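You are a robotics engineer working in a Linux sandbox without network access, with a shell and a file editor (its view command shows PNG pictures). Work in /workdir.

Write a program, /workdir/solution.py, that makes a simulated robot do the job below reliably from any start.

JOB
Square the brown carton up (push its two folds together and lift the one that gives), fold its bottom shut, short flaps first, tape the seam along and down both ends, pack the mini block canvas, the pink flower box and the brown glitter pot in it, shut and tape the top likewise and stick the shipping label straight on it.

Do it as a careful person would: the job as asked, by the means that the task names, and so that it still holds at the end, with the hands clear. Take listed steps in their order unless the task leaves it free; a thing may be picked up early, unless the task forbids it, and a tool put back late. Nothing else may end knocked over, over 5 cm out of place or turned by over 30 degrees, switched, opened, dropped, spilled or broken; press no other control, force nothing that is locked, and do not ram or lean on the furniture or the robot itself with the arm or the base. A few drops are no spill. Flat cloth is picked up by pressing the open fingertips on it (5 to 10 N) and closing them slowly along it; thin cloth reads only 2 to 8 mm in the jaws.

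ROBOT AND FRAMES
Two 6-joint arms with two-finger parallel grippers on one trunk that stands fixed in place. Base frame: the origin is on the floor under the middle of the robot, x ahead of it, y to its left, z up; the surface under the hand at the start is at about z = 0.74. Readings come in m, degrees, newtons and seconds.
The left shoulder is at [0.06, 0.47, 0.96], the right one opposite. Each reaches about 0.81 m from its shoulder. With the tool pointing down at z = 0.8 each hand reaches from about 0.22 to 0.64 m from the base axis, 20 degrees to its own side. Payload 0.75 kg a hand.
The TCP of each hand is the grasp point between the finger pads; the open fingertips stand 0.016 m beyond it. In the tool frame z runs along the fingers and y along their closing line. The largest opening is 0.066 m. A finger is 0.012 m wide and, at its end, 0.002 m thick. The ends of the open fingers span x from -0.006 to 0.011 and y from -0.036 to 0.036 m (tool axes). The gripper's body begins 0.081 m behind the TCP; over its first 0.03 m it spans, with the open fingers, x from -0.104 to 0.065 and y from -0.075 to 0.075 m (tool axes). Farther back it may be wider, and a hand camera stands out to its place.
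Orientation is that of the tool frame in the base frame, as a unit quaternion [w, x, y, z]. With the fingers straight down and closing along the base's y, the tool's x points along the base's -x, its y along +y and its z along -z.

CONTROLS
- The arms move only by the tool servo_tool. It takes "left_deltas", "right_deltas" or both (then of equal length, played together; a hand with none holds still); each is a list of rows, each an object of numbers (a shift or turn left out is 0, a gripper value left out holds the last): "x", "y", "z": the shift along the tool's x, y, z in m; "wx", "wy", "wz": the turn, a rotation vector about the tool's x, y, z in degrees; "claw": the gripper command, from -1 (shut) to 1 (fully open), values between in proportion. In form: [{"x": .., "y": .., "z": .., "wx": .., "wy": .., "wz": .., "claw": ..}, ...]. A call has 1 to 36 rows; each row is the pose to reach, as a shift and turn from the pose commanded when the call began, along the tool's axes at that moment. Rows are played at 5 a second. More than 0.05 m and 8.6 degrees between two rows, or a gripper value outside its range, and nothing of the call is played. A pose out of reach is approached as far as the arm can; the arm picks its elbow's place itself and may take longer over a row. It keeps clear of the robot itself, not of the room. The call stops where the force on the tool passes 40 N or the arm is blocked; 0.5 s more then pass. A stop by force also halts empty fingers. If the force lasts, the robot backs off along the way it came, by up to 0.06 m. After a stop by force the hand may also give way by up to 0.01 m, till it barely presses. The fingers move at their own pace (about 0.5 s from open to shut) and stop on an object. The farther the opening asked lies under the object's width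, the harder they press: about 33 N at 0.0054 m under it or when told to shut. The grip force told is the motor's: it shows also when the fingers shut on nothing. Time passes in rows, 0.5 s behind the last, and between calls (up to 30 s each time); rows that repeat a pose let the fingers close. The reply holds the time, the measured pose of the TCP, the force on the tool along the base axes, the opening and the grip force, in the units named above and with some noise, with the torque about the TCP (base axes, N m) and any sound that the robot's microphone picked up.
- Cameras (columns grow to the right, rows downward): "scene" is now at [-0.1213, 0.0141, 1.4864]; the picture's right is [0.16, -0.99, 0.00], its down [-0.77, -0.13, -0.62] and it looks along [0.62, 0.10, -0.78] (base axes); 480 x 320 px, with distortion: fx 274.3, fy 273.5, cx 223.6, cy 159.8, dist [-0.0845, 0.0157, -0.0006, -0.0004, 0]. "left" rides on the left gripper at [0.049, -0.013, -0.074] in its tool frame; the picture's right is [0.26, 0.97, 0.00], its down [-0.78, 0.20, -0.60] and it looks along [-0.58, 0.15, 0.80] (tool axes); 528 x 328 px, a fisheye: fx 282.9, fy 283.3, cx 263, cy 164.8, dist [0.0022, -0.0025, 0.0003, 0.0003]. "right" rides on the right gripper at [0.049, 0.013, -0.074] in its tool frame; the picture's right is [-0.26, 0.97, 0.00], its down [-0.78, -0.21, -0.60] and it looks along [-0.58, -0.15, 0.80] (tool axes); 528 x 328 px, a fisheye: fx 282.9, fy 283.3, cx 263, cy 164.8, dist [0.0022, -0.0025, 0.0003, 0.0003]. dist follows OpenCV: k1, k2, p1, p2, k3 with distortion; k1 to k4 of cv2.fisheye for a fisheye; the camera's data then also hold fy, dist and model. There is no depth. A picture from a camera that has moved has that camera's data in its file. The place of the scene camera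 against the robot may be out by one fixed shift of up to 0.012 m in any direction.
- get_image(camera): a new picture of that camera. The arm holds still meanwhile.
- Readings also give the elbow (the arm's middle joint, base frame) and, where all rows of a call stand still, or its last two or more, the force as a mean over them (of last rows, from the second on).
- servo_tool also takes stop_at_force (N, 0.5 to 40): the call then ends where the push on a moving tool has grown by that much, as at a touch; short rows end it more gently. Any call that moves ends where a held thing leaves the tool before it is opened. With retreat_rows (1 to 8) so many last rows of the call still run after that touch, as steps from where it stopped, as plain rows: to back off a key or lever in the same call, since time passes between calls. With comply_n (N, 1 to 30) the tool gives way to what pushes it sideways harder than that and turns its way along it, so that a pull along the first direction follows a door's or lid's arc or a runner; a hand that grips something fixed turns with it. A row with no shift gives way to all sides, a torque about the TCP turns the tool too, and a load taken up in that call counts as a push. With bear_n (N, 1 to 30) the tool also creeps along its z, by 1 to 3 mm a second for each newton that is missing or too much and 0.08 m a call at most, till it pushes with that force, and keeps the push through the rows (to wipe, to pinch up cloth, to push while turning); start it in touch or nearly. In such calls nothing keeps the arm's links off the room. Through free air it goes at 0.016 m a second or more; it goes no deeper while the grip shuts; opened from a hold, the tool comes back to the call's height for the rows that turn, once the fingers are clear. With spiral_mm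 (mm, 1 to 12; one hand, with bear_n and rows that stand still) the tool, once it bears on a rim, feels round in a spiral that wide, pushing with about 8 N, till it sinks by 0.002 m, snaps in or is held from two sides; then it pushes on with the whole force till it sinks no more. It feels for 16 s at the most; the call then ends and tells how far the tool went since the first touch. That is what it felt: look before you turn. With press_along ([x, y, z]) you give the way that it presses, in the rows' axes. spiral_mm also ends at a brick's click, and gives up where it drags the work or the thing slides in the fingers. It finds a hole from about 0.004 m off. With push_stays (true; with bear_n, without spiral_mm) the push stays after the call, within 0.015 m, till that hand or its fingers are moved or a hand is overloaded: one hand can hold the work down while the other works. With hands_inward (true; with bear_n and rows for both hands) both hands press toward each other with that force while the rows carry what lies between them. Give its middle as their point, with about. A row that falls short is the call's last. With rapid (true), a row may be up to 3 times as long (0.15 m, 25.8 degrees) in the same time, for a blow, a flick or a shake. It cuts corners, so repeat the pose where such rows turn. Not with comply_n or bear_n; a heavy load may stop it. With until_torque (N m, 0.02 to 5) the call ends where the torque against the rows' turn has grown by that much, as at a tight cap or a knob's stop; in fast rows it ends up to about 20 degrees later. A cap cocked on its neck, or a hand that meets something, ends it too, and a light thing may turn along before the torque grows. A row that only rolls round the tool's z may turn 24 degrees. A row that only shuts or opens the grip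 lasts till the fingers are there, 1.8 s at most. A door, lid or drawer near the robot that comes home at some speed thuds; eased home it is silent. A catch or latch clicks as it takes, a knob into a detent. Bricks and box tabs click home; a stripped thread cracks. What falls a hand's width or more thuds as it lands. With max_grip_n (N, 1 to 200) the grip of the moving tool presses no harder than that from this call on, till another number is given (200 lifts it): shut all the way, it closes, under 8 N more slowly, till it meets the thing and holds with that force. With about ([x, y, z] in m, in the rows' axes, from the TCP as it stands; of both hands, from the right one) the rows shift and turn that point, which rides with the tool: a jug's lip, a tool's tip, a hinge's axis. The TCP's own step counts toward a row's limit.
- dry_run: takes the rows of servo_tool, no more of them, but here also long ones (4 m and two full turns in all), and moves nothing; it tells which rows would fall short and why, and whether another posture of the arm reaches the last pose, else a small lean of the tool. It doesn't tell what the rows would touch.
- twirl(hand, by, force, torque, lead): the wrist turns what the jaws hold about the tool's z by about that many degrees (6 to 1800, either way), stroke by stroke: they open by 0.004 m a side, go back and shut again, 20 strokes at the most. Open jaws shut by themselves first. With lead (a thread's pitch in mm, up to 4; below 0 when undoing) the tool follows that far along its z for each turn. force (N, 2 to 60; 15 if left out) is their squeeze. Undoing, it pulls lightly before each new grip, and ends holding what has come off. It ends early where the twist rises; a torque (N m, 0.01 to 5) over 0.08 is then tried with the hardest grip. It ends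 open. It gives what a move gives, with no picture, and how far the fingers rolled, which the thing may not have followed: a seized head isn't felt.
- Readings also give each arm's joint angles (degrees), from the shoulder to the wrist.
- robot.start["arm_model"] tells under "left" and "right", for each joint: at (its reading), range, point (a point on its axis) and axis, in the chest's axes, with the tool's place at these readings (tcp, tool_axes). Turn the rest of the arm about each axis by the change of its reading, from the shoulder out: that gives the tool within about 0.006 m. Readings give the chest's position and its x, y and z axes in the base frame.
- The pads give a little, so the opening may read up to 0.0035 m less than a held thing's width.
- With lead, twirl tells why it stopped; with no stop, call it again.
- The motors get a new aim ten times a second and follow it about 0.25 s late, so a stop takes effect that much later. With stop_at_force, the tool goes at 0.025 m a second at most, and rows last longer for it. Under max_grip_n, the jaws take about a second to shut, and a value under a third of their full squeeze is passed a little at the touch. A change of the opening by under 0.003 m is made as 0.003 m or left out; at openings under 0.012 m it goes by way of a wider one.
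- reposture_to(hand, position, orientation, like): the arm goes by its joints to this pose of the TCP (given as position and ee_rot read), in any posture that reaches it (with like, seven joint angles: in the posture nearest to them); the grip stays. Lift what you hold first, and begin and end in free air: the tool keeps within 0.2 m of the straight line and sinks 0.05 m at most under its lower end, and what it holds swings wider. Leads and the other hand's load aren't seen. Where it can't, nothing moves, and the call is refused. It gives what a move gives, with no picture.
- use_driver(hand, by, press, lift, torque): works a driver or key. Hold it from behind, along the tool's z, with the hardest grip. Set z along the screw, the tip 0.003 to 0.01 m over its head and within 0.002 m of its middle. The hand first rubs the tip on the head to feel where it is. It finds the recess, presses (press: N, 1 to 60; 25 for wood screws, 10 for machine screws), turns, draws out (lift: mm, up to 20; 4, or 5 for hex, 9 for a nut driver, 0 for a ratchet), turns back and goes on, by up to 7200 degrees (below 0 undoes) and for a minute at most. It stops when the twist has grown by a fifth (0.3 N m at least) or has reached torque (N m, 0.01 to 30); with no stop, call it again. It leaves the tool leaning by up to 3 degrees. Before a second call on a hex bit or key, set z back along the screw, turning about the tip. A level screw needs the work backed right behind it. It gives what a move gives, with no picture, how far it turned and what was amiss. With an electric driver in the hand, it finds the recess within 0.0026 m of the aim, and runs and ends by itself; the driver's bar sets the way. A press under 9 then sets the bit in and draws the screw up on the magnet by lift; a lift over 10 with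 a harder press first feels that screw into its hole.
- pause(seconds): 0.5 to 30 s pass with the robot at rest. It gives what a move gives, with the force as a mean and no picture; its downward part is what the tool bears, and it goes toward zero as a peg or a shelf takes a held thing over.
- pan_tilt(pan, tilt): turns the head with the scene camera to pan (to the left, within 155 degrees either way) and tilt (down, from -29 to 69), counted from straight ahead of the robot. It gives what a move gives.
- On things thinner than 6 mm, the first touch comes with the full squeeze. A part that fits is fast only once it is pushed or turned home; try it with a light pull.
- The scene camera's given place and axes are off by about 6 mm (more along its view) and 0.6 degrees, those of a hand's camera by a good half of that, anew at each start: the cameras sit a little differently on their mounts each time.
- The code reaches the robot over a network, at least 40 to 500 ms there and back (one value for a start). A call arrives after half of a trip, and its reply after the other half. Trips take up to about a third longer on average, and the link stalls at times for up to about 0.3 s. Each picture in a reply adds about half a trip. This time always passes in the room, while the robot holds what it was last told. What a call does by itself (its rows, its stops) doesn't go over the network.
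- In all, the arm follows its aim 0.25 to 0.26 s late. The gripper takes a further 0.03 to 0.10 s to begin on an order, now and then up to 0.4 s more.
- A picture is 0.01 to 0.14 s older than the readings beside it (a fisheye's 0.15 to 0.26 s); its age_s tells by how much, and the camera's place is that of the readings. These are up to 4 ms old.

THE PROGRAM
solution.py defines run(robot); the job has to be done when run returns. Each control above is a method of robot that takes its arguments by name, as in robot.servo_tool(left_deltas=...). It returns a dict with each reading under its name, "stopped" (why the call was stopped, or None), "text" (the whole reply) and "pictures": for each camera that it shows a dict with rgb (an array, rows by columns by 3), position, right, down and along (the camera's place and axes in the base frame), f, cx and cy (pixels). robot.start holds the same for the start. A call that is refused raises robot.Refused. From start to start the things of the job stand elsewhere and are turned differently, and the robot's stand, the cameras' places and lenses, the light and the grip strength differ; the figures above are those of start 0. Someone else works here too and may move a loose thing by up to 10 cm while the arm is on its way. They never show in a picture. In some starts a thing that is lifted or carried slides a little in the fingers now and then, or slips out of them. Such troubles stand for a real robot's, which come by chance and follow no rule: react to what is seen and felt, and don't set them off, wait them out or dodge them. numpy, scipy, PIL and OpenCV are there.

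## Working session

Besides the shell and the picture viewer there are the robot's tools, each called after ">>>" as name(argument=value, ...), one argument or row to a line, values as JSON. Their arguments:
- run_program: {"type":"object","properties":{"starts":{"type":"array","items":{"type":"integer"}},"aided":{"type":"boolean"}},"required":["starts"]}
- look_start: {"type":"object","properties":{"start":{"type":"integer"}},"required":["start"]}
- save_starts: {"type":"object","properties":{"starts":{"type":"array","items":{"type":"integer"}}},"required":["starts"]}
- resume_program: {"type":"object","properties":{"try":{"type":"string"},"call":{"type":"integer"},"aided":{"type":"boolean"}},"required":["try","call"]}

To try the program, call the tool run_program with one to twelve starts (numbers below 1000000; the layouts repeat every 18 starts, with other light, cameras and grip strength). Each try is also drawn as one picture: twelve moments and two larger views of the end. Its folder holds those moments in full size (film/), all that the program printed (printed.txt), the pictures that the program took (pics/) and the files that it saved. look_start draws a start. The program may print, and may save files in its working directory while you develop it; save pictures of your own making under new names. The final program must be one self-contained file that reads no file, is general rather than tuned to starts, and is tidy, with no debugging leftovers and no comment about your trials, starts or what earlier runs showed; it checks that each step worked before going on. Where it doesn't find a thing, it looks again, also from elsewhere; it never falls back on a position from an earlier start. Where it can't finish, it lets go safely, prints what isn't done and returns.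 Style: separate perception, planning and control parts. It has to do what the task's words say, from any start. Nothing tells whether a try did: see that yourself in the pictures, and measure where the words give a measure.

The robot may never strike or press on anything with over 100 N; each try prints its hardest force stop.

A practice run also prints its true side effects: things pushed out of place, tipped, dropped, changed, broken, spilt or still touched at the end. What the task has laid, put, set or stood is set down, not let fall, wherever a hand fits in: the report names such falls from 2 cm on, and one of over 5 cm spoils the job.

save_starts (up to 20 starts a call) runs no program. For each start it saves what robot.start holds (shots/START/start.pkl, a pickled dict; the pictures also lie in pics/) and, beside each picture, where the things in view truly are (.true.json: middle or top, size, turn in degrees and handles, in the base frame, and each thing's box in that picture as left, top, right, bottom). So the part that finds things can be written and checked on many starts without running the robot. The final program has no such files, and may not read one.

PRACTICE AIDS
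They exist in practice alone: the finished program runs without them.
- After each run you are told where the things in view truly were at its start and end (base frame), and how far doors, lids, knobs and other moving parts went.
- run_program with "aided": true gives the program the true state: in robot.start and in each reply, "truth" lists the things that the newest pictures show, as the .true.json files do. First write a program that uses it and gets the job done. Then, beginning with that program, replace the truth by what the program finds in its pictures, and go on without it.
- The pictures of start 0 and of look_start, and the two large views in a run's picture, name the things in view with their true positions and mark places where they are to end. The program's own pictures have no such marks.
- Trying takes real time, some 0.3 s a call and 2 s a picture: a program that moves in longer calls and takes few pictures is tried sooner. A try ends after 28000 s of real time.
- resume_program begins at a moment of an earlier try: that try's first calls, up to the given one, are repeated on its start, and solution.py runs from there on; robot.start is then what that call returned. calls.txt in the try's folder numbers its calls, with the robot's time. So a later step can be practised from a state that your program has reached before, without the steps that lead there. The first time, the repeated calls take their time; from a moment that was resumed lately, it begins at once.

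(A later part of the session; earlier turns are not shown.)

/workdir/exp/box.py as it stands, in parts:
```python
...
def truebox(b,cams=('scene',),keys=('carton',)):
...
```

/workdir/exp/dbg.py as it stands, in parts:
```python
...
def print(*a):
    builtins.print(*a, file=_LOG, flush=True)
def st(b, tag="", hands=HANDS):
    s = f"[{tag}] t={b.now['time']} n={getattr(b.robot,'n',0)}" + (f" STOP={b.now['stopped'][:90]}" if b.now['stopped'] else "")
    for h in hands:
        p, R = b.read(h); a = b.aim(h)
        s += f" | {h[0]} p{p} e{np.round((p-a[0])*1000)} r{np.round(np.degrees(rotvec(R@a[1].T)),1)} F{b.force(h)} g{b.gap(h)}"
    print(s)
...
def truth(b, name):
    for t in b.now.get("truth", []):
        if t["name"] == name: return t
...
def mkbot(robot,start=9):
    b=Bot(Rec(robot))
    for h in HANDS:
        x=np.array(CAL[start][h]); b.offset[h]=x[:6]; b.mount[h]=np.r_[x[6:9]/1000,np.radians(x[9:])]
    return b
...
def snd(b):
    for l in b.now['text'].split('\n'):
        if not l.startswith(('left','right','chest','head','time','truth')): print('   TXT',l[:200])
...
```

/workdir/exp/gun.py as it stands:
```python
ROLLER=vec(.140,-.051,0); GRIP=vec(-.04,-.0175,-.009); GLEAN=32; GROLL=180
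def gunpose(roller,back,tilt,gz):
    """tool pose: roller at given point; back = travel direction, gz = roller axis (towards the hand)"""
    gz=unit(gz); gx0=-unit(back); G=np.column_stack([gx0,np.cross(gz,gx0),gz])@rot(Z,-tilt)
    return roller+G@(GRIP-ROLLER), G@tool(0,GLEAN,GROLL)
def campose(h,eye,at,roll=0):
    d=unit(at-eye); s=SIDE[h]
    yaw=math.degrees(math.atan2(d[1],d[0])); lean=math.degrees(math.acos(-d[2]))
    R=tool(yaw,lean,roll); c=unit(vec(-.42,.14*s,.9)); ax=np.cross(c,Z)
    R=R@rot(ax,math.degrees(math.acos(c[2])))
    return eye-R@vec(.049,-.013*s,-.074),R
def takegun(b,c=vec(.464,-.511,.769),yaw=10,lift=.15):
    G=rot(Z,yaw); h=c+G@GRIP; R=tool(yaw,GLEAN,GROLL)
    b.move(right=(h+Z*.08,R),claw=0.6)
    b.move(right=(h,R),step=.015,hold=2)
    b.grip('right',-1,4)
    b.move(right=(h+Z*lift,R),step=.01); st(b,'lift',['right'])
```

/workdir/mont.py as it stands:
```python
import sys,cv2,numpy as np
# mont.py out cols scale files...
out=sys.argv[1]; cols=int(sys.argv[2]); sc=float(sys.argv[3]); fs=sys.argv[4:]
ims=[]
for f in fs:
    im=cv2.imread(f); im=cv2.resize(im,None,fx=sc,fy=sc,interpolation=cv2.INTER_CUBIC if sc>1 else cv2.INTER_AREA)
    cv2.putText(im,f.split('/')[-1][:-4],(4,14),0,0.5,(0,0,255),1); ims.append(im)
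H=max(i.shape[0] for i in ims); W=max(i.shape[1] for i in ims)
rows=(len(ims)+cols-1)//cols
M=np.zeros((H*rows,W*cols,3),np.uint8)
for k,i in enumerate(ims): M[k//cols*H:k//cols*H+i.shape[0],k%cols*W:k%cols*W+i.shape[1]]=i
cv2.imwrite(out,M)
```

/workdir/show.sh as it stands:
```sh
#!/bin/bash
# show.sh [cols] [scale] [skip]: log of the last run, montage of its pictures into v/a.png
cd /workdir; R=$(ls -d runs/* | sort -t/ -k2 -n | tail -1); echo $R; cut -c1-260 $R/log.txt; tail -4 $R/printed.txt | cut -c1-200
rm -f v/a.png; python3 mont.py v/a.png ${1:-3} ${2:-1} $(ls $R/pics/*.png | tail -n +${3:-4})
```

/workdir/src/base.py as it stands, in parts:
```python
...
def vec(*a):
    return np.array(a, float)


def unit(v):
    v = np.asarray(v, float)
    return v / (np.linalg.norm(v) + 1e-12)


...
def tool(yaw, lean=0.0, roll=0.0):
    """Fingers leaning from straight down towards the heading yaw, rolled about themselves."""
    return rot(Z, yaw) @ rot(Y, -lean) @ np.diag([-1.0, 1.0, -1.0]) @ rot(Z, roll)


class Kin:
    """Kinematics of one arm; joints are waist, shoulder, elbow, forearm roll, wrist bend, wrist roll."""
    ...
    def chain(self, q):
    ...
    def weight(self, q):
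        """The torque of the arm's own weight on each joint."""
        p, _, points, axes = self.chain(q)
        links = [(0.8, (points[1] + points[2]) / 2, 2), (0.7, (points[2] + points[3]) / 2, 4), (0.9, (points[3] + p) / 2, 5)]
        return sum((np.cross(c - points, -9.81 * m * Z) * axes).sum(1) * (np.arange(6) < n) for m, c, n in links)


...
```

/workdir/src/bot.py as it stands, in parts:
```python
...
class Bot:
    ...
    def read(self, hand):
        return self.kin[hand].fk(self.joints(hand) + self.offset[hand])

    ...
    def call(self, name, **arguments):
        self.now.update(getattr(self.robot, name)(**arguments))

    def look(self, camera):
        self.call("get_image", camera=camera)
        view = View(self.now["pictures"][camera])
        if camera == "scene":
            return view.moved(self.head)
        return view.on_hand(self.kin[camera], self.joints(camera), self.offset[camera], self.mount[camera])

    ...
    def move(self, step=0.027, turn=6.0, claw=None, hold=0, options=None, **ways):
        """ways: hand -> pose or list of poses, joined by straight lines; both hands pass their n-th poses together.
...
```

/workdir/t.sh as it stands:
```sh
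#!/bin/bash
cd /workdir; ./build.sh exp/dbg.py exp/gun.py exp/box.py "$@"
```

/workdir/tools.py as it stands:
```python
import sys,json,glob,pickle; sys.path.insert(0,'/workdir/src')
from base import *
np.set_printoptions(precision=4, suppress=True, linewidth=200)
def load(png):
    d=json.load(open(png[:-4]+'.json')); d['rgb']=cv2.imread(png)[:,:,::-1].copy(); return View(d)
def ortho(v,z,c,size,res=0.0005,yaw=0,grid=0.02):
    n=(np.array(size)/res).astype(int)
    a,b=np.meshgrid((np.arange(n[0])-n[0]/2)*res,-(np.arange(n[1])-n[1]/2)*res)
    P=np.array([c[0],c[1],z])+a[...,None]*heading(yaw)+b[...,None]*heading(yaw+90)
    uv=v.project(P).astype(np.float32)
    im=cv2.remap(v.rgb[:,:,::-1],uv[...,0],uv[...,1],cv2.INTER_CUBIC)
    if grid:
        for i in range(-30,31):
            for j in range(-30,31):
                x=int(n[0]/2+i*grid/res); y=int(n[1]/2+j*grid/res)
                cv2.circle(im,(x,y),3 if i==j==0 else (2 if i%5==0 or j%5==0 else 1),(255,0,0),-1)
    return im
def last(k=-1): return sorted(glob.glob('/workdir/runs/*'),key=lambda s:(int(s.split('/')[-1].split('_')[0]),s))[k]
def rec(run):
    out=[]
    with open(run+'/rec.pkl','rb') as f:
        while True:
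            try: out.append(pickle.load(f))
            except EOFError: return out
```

View /workdir/v/a.png

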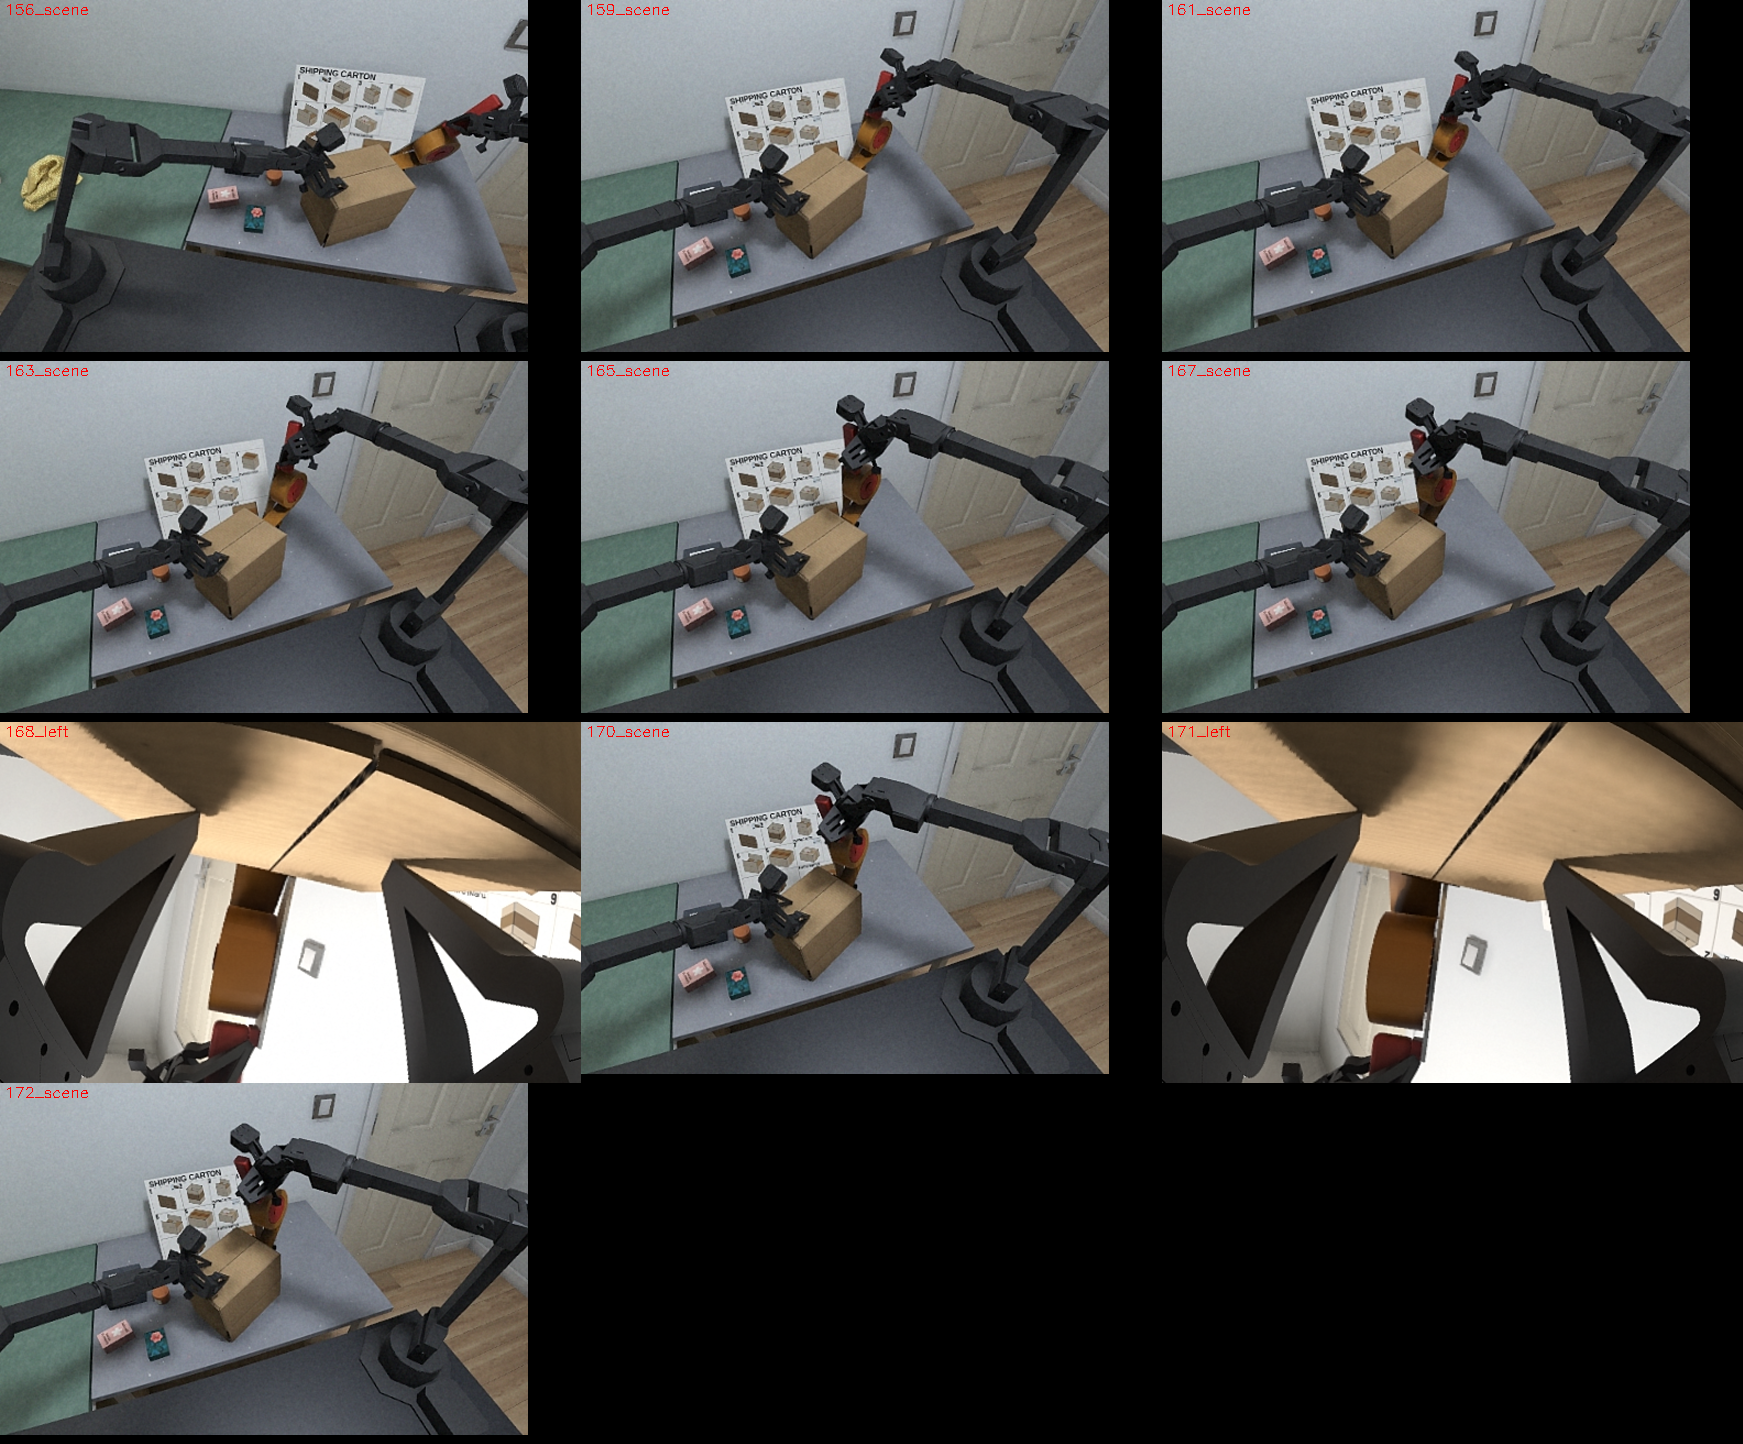

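```bash
cd /workdir
cat > exp/e18.py <<'E'
def run(robot):
    global GLEAN
    b=mkbot(robot); robot=b.robot; GLEAN=47
    c,M=truebox(b); a=unit(M[:,0]*vec(1,1,0)); TOP=.9345; o=vec(c[0],c[1],TOP); gz=np.cross(Z,a)
    P=lambda s,z,t: gunpose(o+a*s+Z*z,a,t,gz)
    def go(tag,*w,step=.006,look=True):
        b.move(right=[P(*x) for x in w],step=step,turn=4,hold=2); st(b,tag,['right']); snd(b)
        truebox(b); g=truth(b,'red tape gun'); G=b.read('right')[1]@tool(0,GLEAN,GROLL).T
        if g: r=g['centre']+G@ROLLER-o; print('      roller',np.round(vec(r@a,r@gz,r[2])*1000),'cmd',w[-1],'tilt',g['tilt'])
    b.call('pan_tilt',pan=-18,tilt=45)
    go('front',(-.15,-.04,105),step=.015)
    go('touch',(-.115,-.04,105))
    go('up',(-.115,-.005,100))
    go('up',(-.115,.035,95)); b.look('left')
    go('edge',(-.09,.035,85)); b.look('left')
    go('down',(-.085,.01,85))
    go('along',(-.05,.01,85)); b.look('left')
    go('along',(-.01,.01,85)); b.look('left')
E
./t.sh exp/e18.py && python3 sim.py runs/036_start9 2>&1 | tail -5
```

```text
ok 20 s
```

>>> resume_program(
  try="036_start9",
  call=120,
  aided=true,
)

```text
start 9: the program ran to its end; ended at 240 s after 22 calls; force stops 0; side effects: order carton back bottom is still touched; order carton front bottom is still touched; picture: runs/038_start9/film.png
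truly, at the start (base frame, m): brown carton middle [0.435, -0.09, 0.742], turned -90.0 degrees; mini block canvas middle [0.35, 0.1, 0.757], turned -87.0 degrees; brown carton inside top [0.385, -0.09, 0.823], turned -90.0 degrees; pink flower box middle [0.408, 0.21, 0.757], turned -159.0 degrees; brown glitter pot middle [0.517, 0.065, 0.76], turned 143.0 degrees; shipping label middle [0.545, 0.175, 0.815], turned -90.0 degrees; label feeder middle [0.571, 0.175, 0.777], turned -90.0 degrees; brown carton left bottom flap middle [0.343, -0.06, 0.748], turned to 0.0 degrees (shut 90.0, open 0.0); brown carton back bottom flap middle [0.339, -0.25, 0.751], turned to 0.0 degrees (shut 90.0, open 0.0); brown carton front bottom flap middle [0.339, -0.09, 0.742], turned to 0.0 degrees (shut 90.0, open 0.0); brown carton left wall middle [0.435, -0.06, 0.748], turned to 2.0 degrees (shut 90.0, open 0.0); brown carton back wall middle [0.435, -0.25, 0.751], turned to 178.0 degrees (shut 90.0, open 0.0); brown carton left top flap middle [0.527, -0.06, 0.748], turned to 0.0 degrees (shut 90.0, open 0.0); brown carton front top flap middle [0.531, -0.09, 0.742], turned to 0.0 degrees (shut 90.0, open 0.0); brown carton back top flap middle [0.531, -0.25, 0.751], turned to 0.0 degrees (shut 90.0, open 0.0)
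truly, at the end (base frame, m): brown carton middle [0.345, -0.195, 0.876], turned -62.0 degrees; mini block canvas middle [0.35, 0.1, 0.757], turned -87.0 degrees; brown carton inside top [0.417, -0.157, 0.926], turned -62.0 degrees; pink flower box middle [0.408, 0.21, 0.757], turned -159.0 degrees; brown glitter pot middle [0.517, 0.065, 0.76], turned 143.0 degrees; shipping label middle [0.545, 0.175, 0.815], turned -90.0 degrees; brown carton left bottom flap middle [0.383, -0.095, 0.918], turned to 104.9 degrees (shut 90.0, open 0.0); brown carton front bottom flap middle [0.381, -0.176, 0.935], turned to 85.4 degrees (shut 90.0, open 0.0); brown carton back bottom flap middle [0.455, -0.14, 0.935], turned to 85.5 degrees (shut 90.0, open 0.0); brown carton left wall middle [0.366, -0.059, 0.876], turned to 88.8 degrees (shut 90.0, open 0.0); brown carton back wall middle [0.491, -0.121, 0.876], turned to 91.2 degrees (shut 90.0, open 0.0); brown carton right bottom flap middle [0.452, -0.221, 0.925], turned to 94.5 degrees (shut 90.0, open 0.0); brown carton left top flap middle [0.366, -0.059, 0.784], turned to 0.0 degrees (shut 90.0, open 0.0); brown carton right wall middle [0.471, -0.257, 0.876], turned to 88.8 degrees (shut 90.0, open 0.0); brown carton front top flap middle [0.346, -0.195, 0.78], turned to 1.3 degrees (shut 90.0, open 0.0); label feeder middle [0.571, 0.175, 0.777], turned -90.0 degrees
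truly, parts that move: brown carton left bottom flap turns from 90 (shut) to 0 (open) degrees: 0 at the start, 0 to 104.9 on the way, 104.9 at the end; brown carton back bottom flap turns from 90 (shut) to 0 (open) degrees: 0 at the start, 0 to 86.3 on the way, 85.5 at the end; brown carton front bottom flap turns from 90 (shut) to 0 (open) degrees: 0 at the start, 0 to 86.3 on the way, 85.4 at the end; brown carton left wall turns from 90 (shut) to 0 (open) degrees: 2 at the start, 2 to 88.8 on the way, 88.8 at the end; brown carton back wall turns from 90 (shut) to 0 (open) degrees: 178 at the start, 91.2 to 178 on the way, 91.2 at the end; brown carton left top flap turns from 90 (shut) to 0 (open) degrees: 0 at the start, 0 to 0 on the way, 0 at the end; brown carton front top flap turns from 90 (shut) to 0 (open) degrees: 0 at the start, 0 to 1.3 on the way, 1.3 at the end; brown carton back top flap turns from 90 (shut) to 0 (open) degrees: 0 at the start, 0 to 0 on the way, 0 at the end
```

```bash
cd /workdir && ./show.sh 3 1.0 5
```

```text
runs/038_start9
    box [ 0.418 -0.158  0.876] a [-0.462  0.887  0.002] u [-0.002  0.001 -1.   ] res 0.0014  bBf=86 bw=91 fBf=86 ftf=1 lBf=105 ltf=0 lw=89 rBf=94 rw=89 []
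[front] t=218.8 n=3 | r p[ 0.53  -0.356  1.057] e[-2.  1. -3.] r[0.4 0.3 0.1] F[-8.5  0.3 -3.1] g0.0
    box [ 0.418 -0.158  0.876] a [-0.462  0.887  0.002] u [-0.002  0.001 -1.   ] res 0.0014  bBf=86 bw=91 fBf=86 ftf=1 lBf=105 ltf=0 lw=89 rBf=94 rw=89 []
      roller [-373.  -13. -275.] cmd (-0.15, -0.04, 105) tilt 90
[touch] t=221.4 n=5 | r p[ 0.514 -0.326  1.057] e[-1. -0. -3.] r[ 0.5  0.3 -0.1] F[ 8.8  0.4 -0.1] g0.0
    box [ 0.418 -0.158  0.876] a [-0.462  0.887  0.002] u [-0.002  0.001 -1.   ] res 0.0014  bBf=86 bw=91 fBf=86 ftf=1 lBf=105 ltf=0 lw=89 rBf=94 rw=89 []
      roller [-373.  -14. -275.] cmd (-0.115, -0.04, 105) tilt 90
[up] t=224.3 n=7 | r p[ 0.508 -0.313  1.098] e[-0. -0. -3.] r[ 0.3  0.2 -0.2] F[ 0.9  0.1 -4.7] g0.0
    box [ 0.418 -0.158  0.876] a [-0.462  0.887  0.002] u [-0.002  0.001 -1.   ] res 0.0014  bBf=86 bw=91 fBf=86 ftf=1 lBf=105 ltf=0 lw=89 rBf=94 rw=89 []
[up] t=227.3 n=9 | r p[ 0.503 -0.3    1.145] e[ 1. -0. -0.] r[0.3 0.1 0. ] F[ 0.3  0.1 -5.4] g0.0
    box [ 0.418 -0.158  0.876] a [-0.462  0.887  0.002] u [-0.002  0.001 -1.   ] res 0.0014  bBf=86 bw=91 fBf=86 ftf=1 lBf=105 ltf=0 lw=89 rBf=94 rw=89 []
[edge] t=231.0 n=12 | r p[ 0.475 -0.249  1.152] e[-0.  0.  1.] r[0.4 0.3 0.1] F[-2.4 -3.2 -5.4] g0.0
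    box [ 0.418 -0.158  0.876] a [-0.462  0.887  0.002] u [-0.002  0.001 -1.   ] res 0.0014  bBf=86 bw=91 fBf=86 ftf=1 lBf=105 ltf=0 lw=89 rBf=94 rw=89 []
[down] t=233.6 n=15 | r p[ 0.474 -0.245  1.126] e[ 1.  0. -1.] r[0.3 0.4 0. ] F[9.9 4.8 5.1] g0.0
    box [ 0.418 -0.158  0.876] a [-0.462  0.887  0.002] u [-0.002  0.001 -1.   ] res 0.0014  bBf=86 bw=91 fBf=85 ftf=1 lBf=105 ltf=0 lw=89 rBf=94 rw=89 []
[along] t=236.2 n=17 | r p[ 0.458 -0.214  1.126] e[ 1. -1. -1.] r[ 0.4  0.4 -0.1] F[-4.1 -3.3 -2.7] g0.0
    box [ 0.418 -0.158  0.876] a [-0.462  0.887  0.002] u [-0.002  0.001 -1.   ] res 0.0014  bBf=86 bw=91 fBf=85 ftf=1 lBf=105 ltf=0 lw=89 rBf=94 rw=89 []
[along] t=239.2 n=20 | r p[ 0.439 -0.178  1.126] e[-0.  1. -1.] r[ 0.5  0.3 -0. ] F[-6.  -5.8 -4.3] g0.0
    box [ 0.418 -0.158  0.876] a [-0.462  0.887  0.002] u [-0.002  0.001 -1.   ] res 0.0014  bBf=86 bw=91 fBf=85 ftf=1 lBf=105 ltf=0 lw=89 rBf=94 rw=89 []
```

View /workdir/v/a.png

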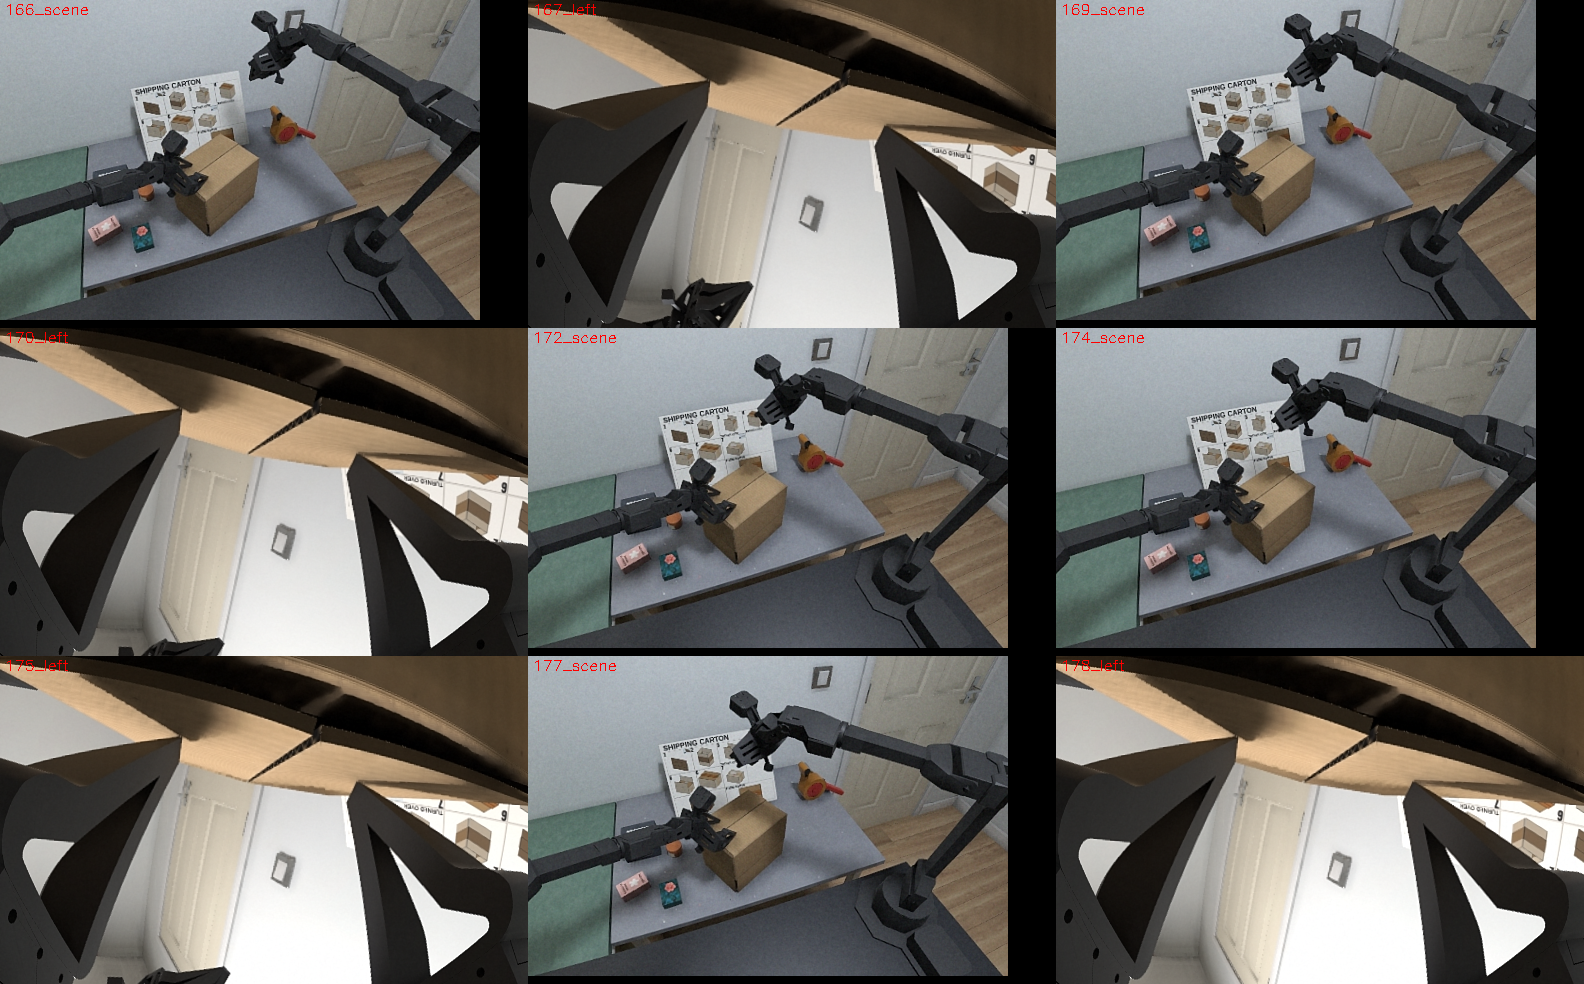

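View /workdir/runs/038_start9/film.png

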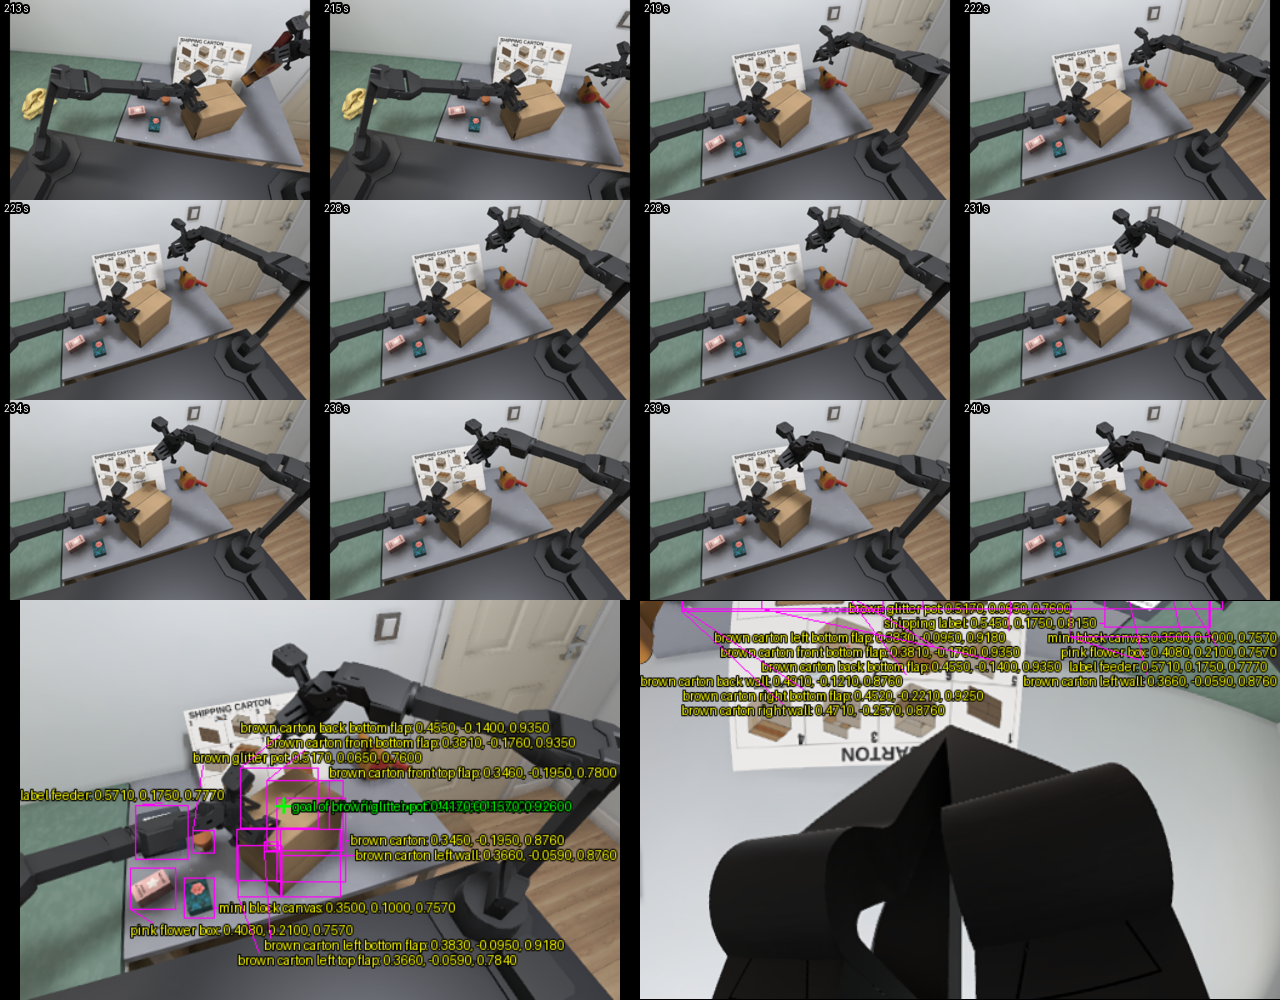

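```bash
cd /workdir && cat runs/038*/printed.txt | tail -5 | cut -c1-300; sed -n 100,125p runs/038*/calls.txt; ls runs/038*/ runs/038*/film; sed -n 100,125p runs/037*/calls.txt
```

```text
100 176.7 s servo_tool
101 176.8 s get_image
102 181.0 s servo_tool
103 181.2 s get_image
104 182.8 s servo_tool
105 187.0 s servo_tool
106 189.9 s servo_tool
107 191.9 s servo_tool
108 194.2 s servo_tool
109 195.9 s servo_tool
110 199.6 s servo_tool
111 200.7 s servo_tool
112 200.9 s get_image
113 203.0 s servo_tool
114 203.2 s get_image
115 205.4 s servo_tool
116 205.6 s get_image
117 209.4 s servo_tool
118 212.7 s servo_tool
119 212.9 s get_image
120 215.2 s servo_tool
121 215.3 s get_image
122 216.9 s pan_tilt
123 218.8 s servo_tool
124 219.0 s get_image
125 221.4 s servo_tool
runs/038_start9/:
calls.txt
film
film.png
log.txt
pics
printed.txt
rec.pkl
solution.py

runs/038_start9/film:
00_213s.png
01_215s.png
02_219s.png
03_222s.png
04_225s.png
05_228s.png
06_228s.png
07_231s.png
08_234s.png
09_236s.png
10_239s.png
11_240s.png
100 176.7 s servo_tool
101 176.8 s get_image
102 181.0 s servo_tool
103 181.2 s get_image
104 182.8 s servo_tool
105 187.0 s servo_tool
106 189.9 s servo_tool
107 191.9 s servo_tool
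108 194.2 s servo_tool
109 195.9 s servo_tool
110 199.6 s servo_tool
111 200.7 s servo_tool
112 200.9 s get_image
113 203.0 s servo_tool
114 203.2 s get_image
115 205.4 s servo_tool
116 205.6 s get_image
117 209.4 s servo_tool
118 212.7 s servo_tool
119 212.9 s get_image
120 214.9 s servo_tool
121 215.1 s get_image
122 216.7 s pan_tilt
123 218.6 s servo_tool
124 218.7 s get_image
125 221.3 s servo_tool
```

```bash
cd /workdir
cat > fitc.py <<'E'
from tools import *
rows=[]
for run in sorted(glob.glob('runs/0[23]*')):
    try: R=rec(run)
    except Exception as e: continue
    last=None
    for n,k,o in R:
        if n=='servo_tool': last=o
        if n=='note' and o[0]=='joint':
            _,h,cmd,goal,slide,q,F,g=o
            K=Kin(h); p,_,pts,ax=K.chain(q); T=np.array(last[h+'_ft_torque'])
            lw=np.cross(ax,pts[3]-pts)@F; lt=np.cross(ax,p-pts)@F+ax@T
            rows.append(np.r_[q-cmd,lw,lt,ax@T,K.weight(q),slide,h=='left'])
A=np.array(rows); print(len(A))
for j in range(6):
    y=A[:,j]
    for nm,cols in (('wrist',[6+j]),('tcp+T',[12+j]),('T',[18+j]),('w+T',[6+j,18+j])):
        Xm=np.column_stack([A[:,c] for c in cols]+[A[:,24+j],np.ones(len(A))])
        x=np.linalg.lstsq(Xm,y,rcond=None)[0]; print(j,nm,x.round(3),'res',np.std(y-Xm@x).round(3),'of',y.std().round(3))
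o=np.argsort(A[:,0]); print(np.c_[A[o,0],A[o,6],A[o,12],A[o,-1]][[0,1,2,3,5,10,20,-20,-10,-5,-4,-3,-2,-1]].round(2))
E
python3 fitc.py
```

```text
200
0 wrist [ 0.8    0.    -0.067] res 0.374 of 1.364
0 tcp+T [ 0.567  0.    -0.219] res 0.686 of 1.364
0 T [-3.474  0.    -0.432] res 1.17 of 1.364
0 w+T [ 0.807  0.112  0.    -0.067] res 0.374 of 1.364
1 wrist [0.282 0.154 0.058] res 0.361 of 0.908
1 tcp+T [ 0.261  0.167 -0.059] res 0.591 of 0.908
1 T [-0.105  0.085  0.439] res 0.897 of 0.908
1 w+T [0.285 0.325 0.155 0.05 ] res 0.352 of 0.908
2 wrist [0.303 0.011 0.357] res 0.484 of 0.664
2 tcp+T [0.179 0.065 0.173] res 0.476 of 0.664
2 T [-0.798 -0.058  0.629] res 0.634 of 0.664
2 w+T [ 0.302 -0.017  0.01   0.36 ] res 0.484 of 0.664
3 wrist [0.    1.012 0.044] res 0.54 of 0.612
3 tcp+T [0.446 0.856 0.073] res 0.477 of 0.612
3 T [1.408 1.114 0.1  ] res 0.463 of 0.612
3 w+T [0.    1.408 1.114 0.1  ] res 0.463 of 0.612
4 wrist [ 0.     0.38  -0.042] res 0.476 of 0.498
4 tcp+T [ 0.042  0.415 -0.056] res 0.47 of 0.498
4 T [ 0.53   0.376 -0.038] res 0.448 of 0.498
4 w+T [ 0.     0.53   0.376 -0.038] res 0.448 of 0.498
5 wrist [ 0.     0.    -0.117] res 0.97 of 0.97
5 tcp+T [5.412 0.    0.055] res 0.671 of 0.97
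5 T [5.412 0.    0.055] res 0.671 of 0.97
5 w+T [ 0.     5.412 -0.     0.055] res 0.671 of 0.97
[[ -7.4   -7.85 -11.08   1.  ]
 [ -5.62  -6.    -9.09   1.  ]
 [ -4.62  -6.16  -4.07   0.  ]
 [ -4.24  -3.98  -5.65   0.  ]
 [ -4.03  -5.63  -4.26   0.  ]
 [ -3.73  -4.18  -4.59   0.  ]
 [ -2.71  -3.27  -1.35   0.  ]
 [  0.35   0.35  -0.01   0.  ]
 [  1.     1.21   0.63   0.  ]
 [  1.36   1.47   0.86   0.  ]
 [  1.36   2.13   1.83   0.  ]
 [  1.56   1.25   0.59   0.  ]
 [  2.05   2.72   2.05   0.  ]
 [  2.46   3.09   2.44   0.  ]]
```

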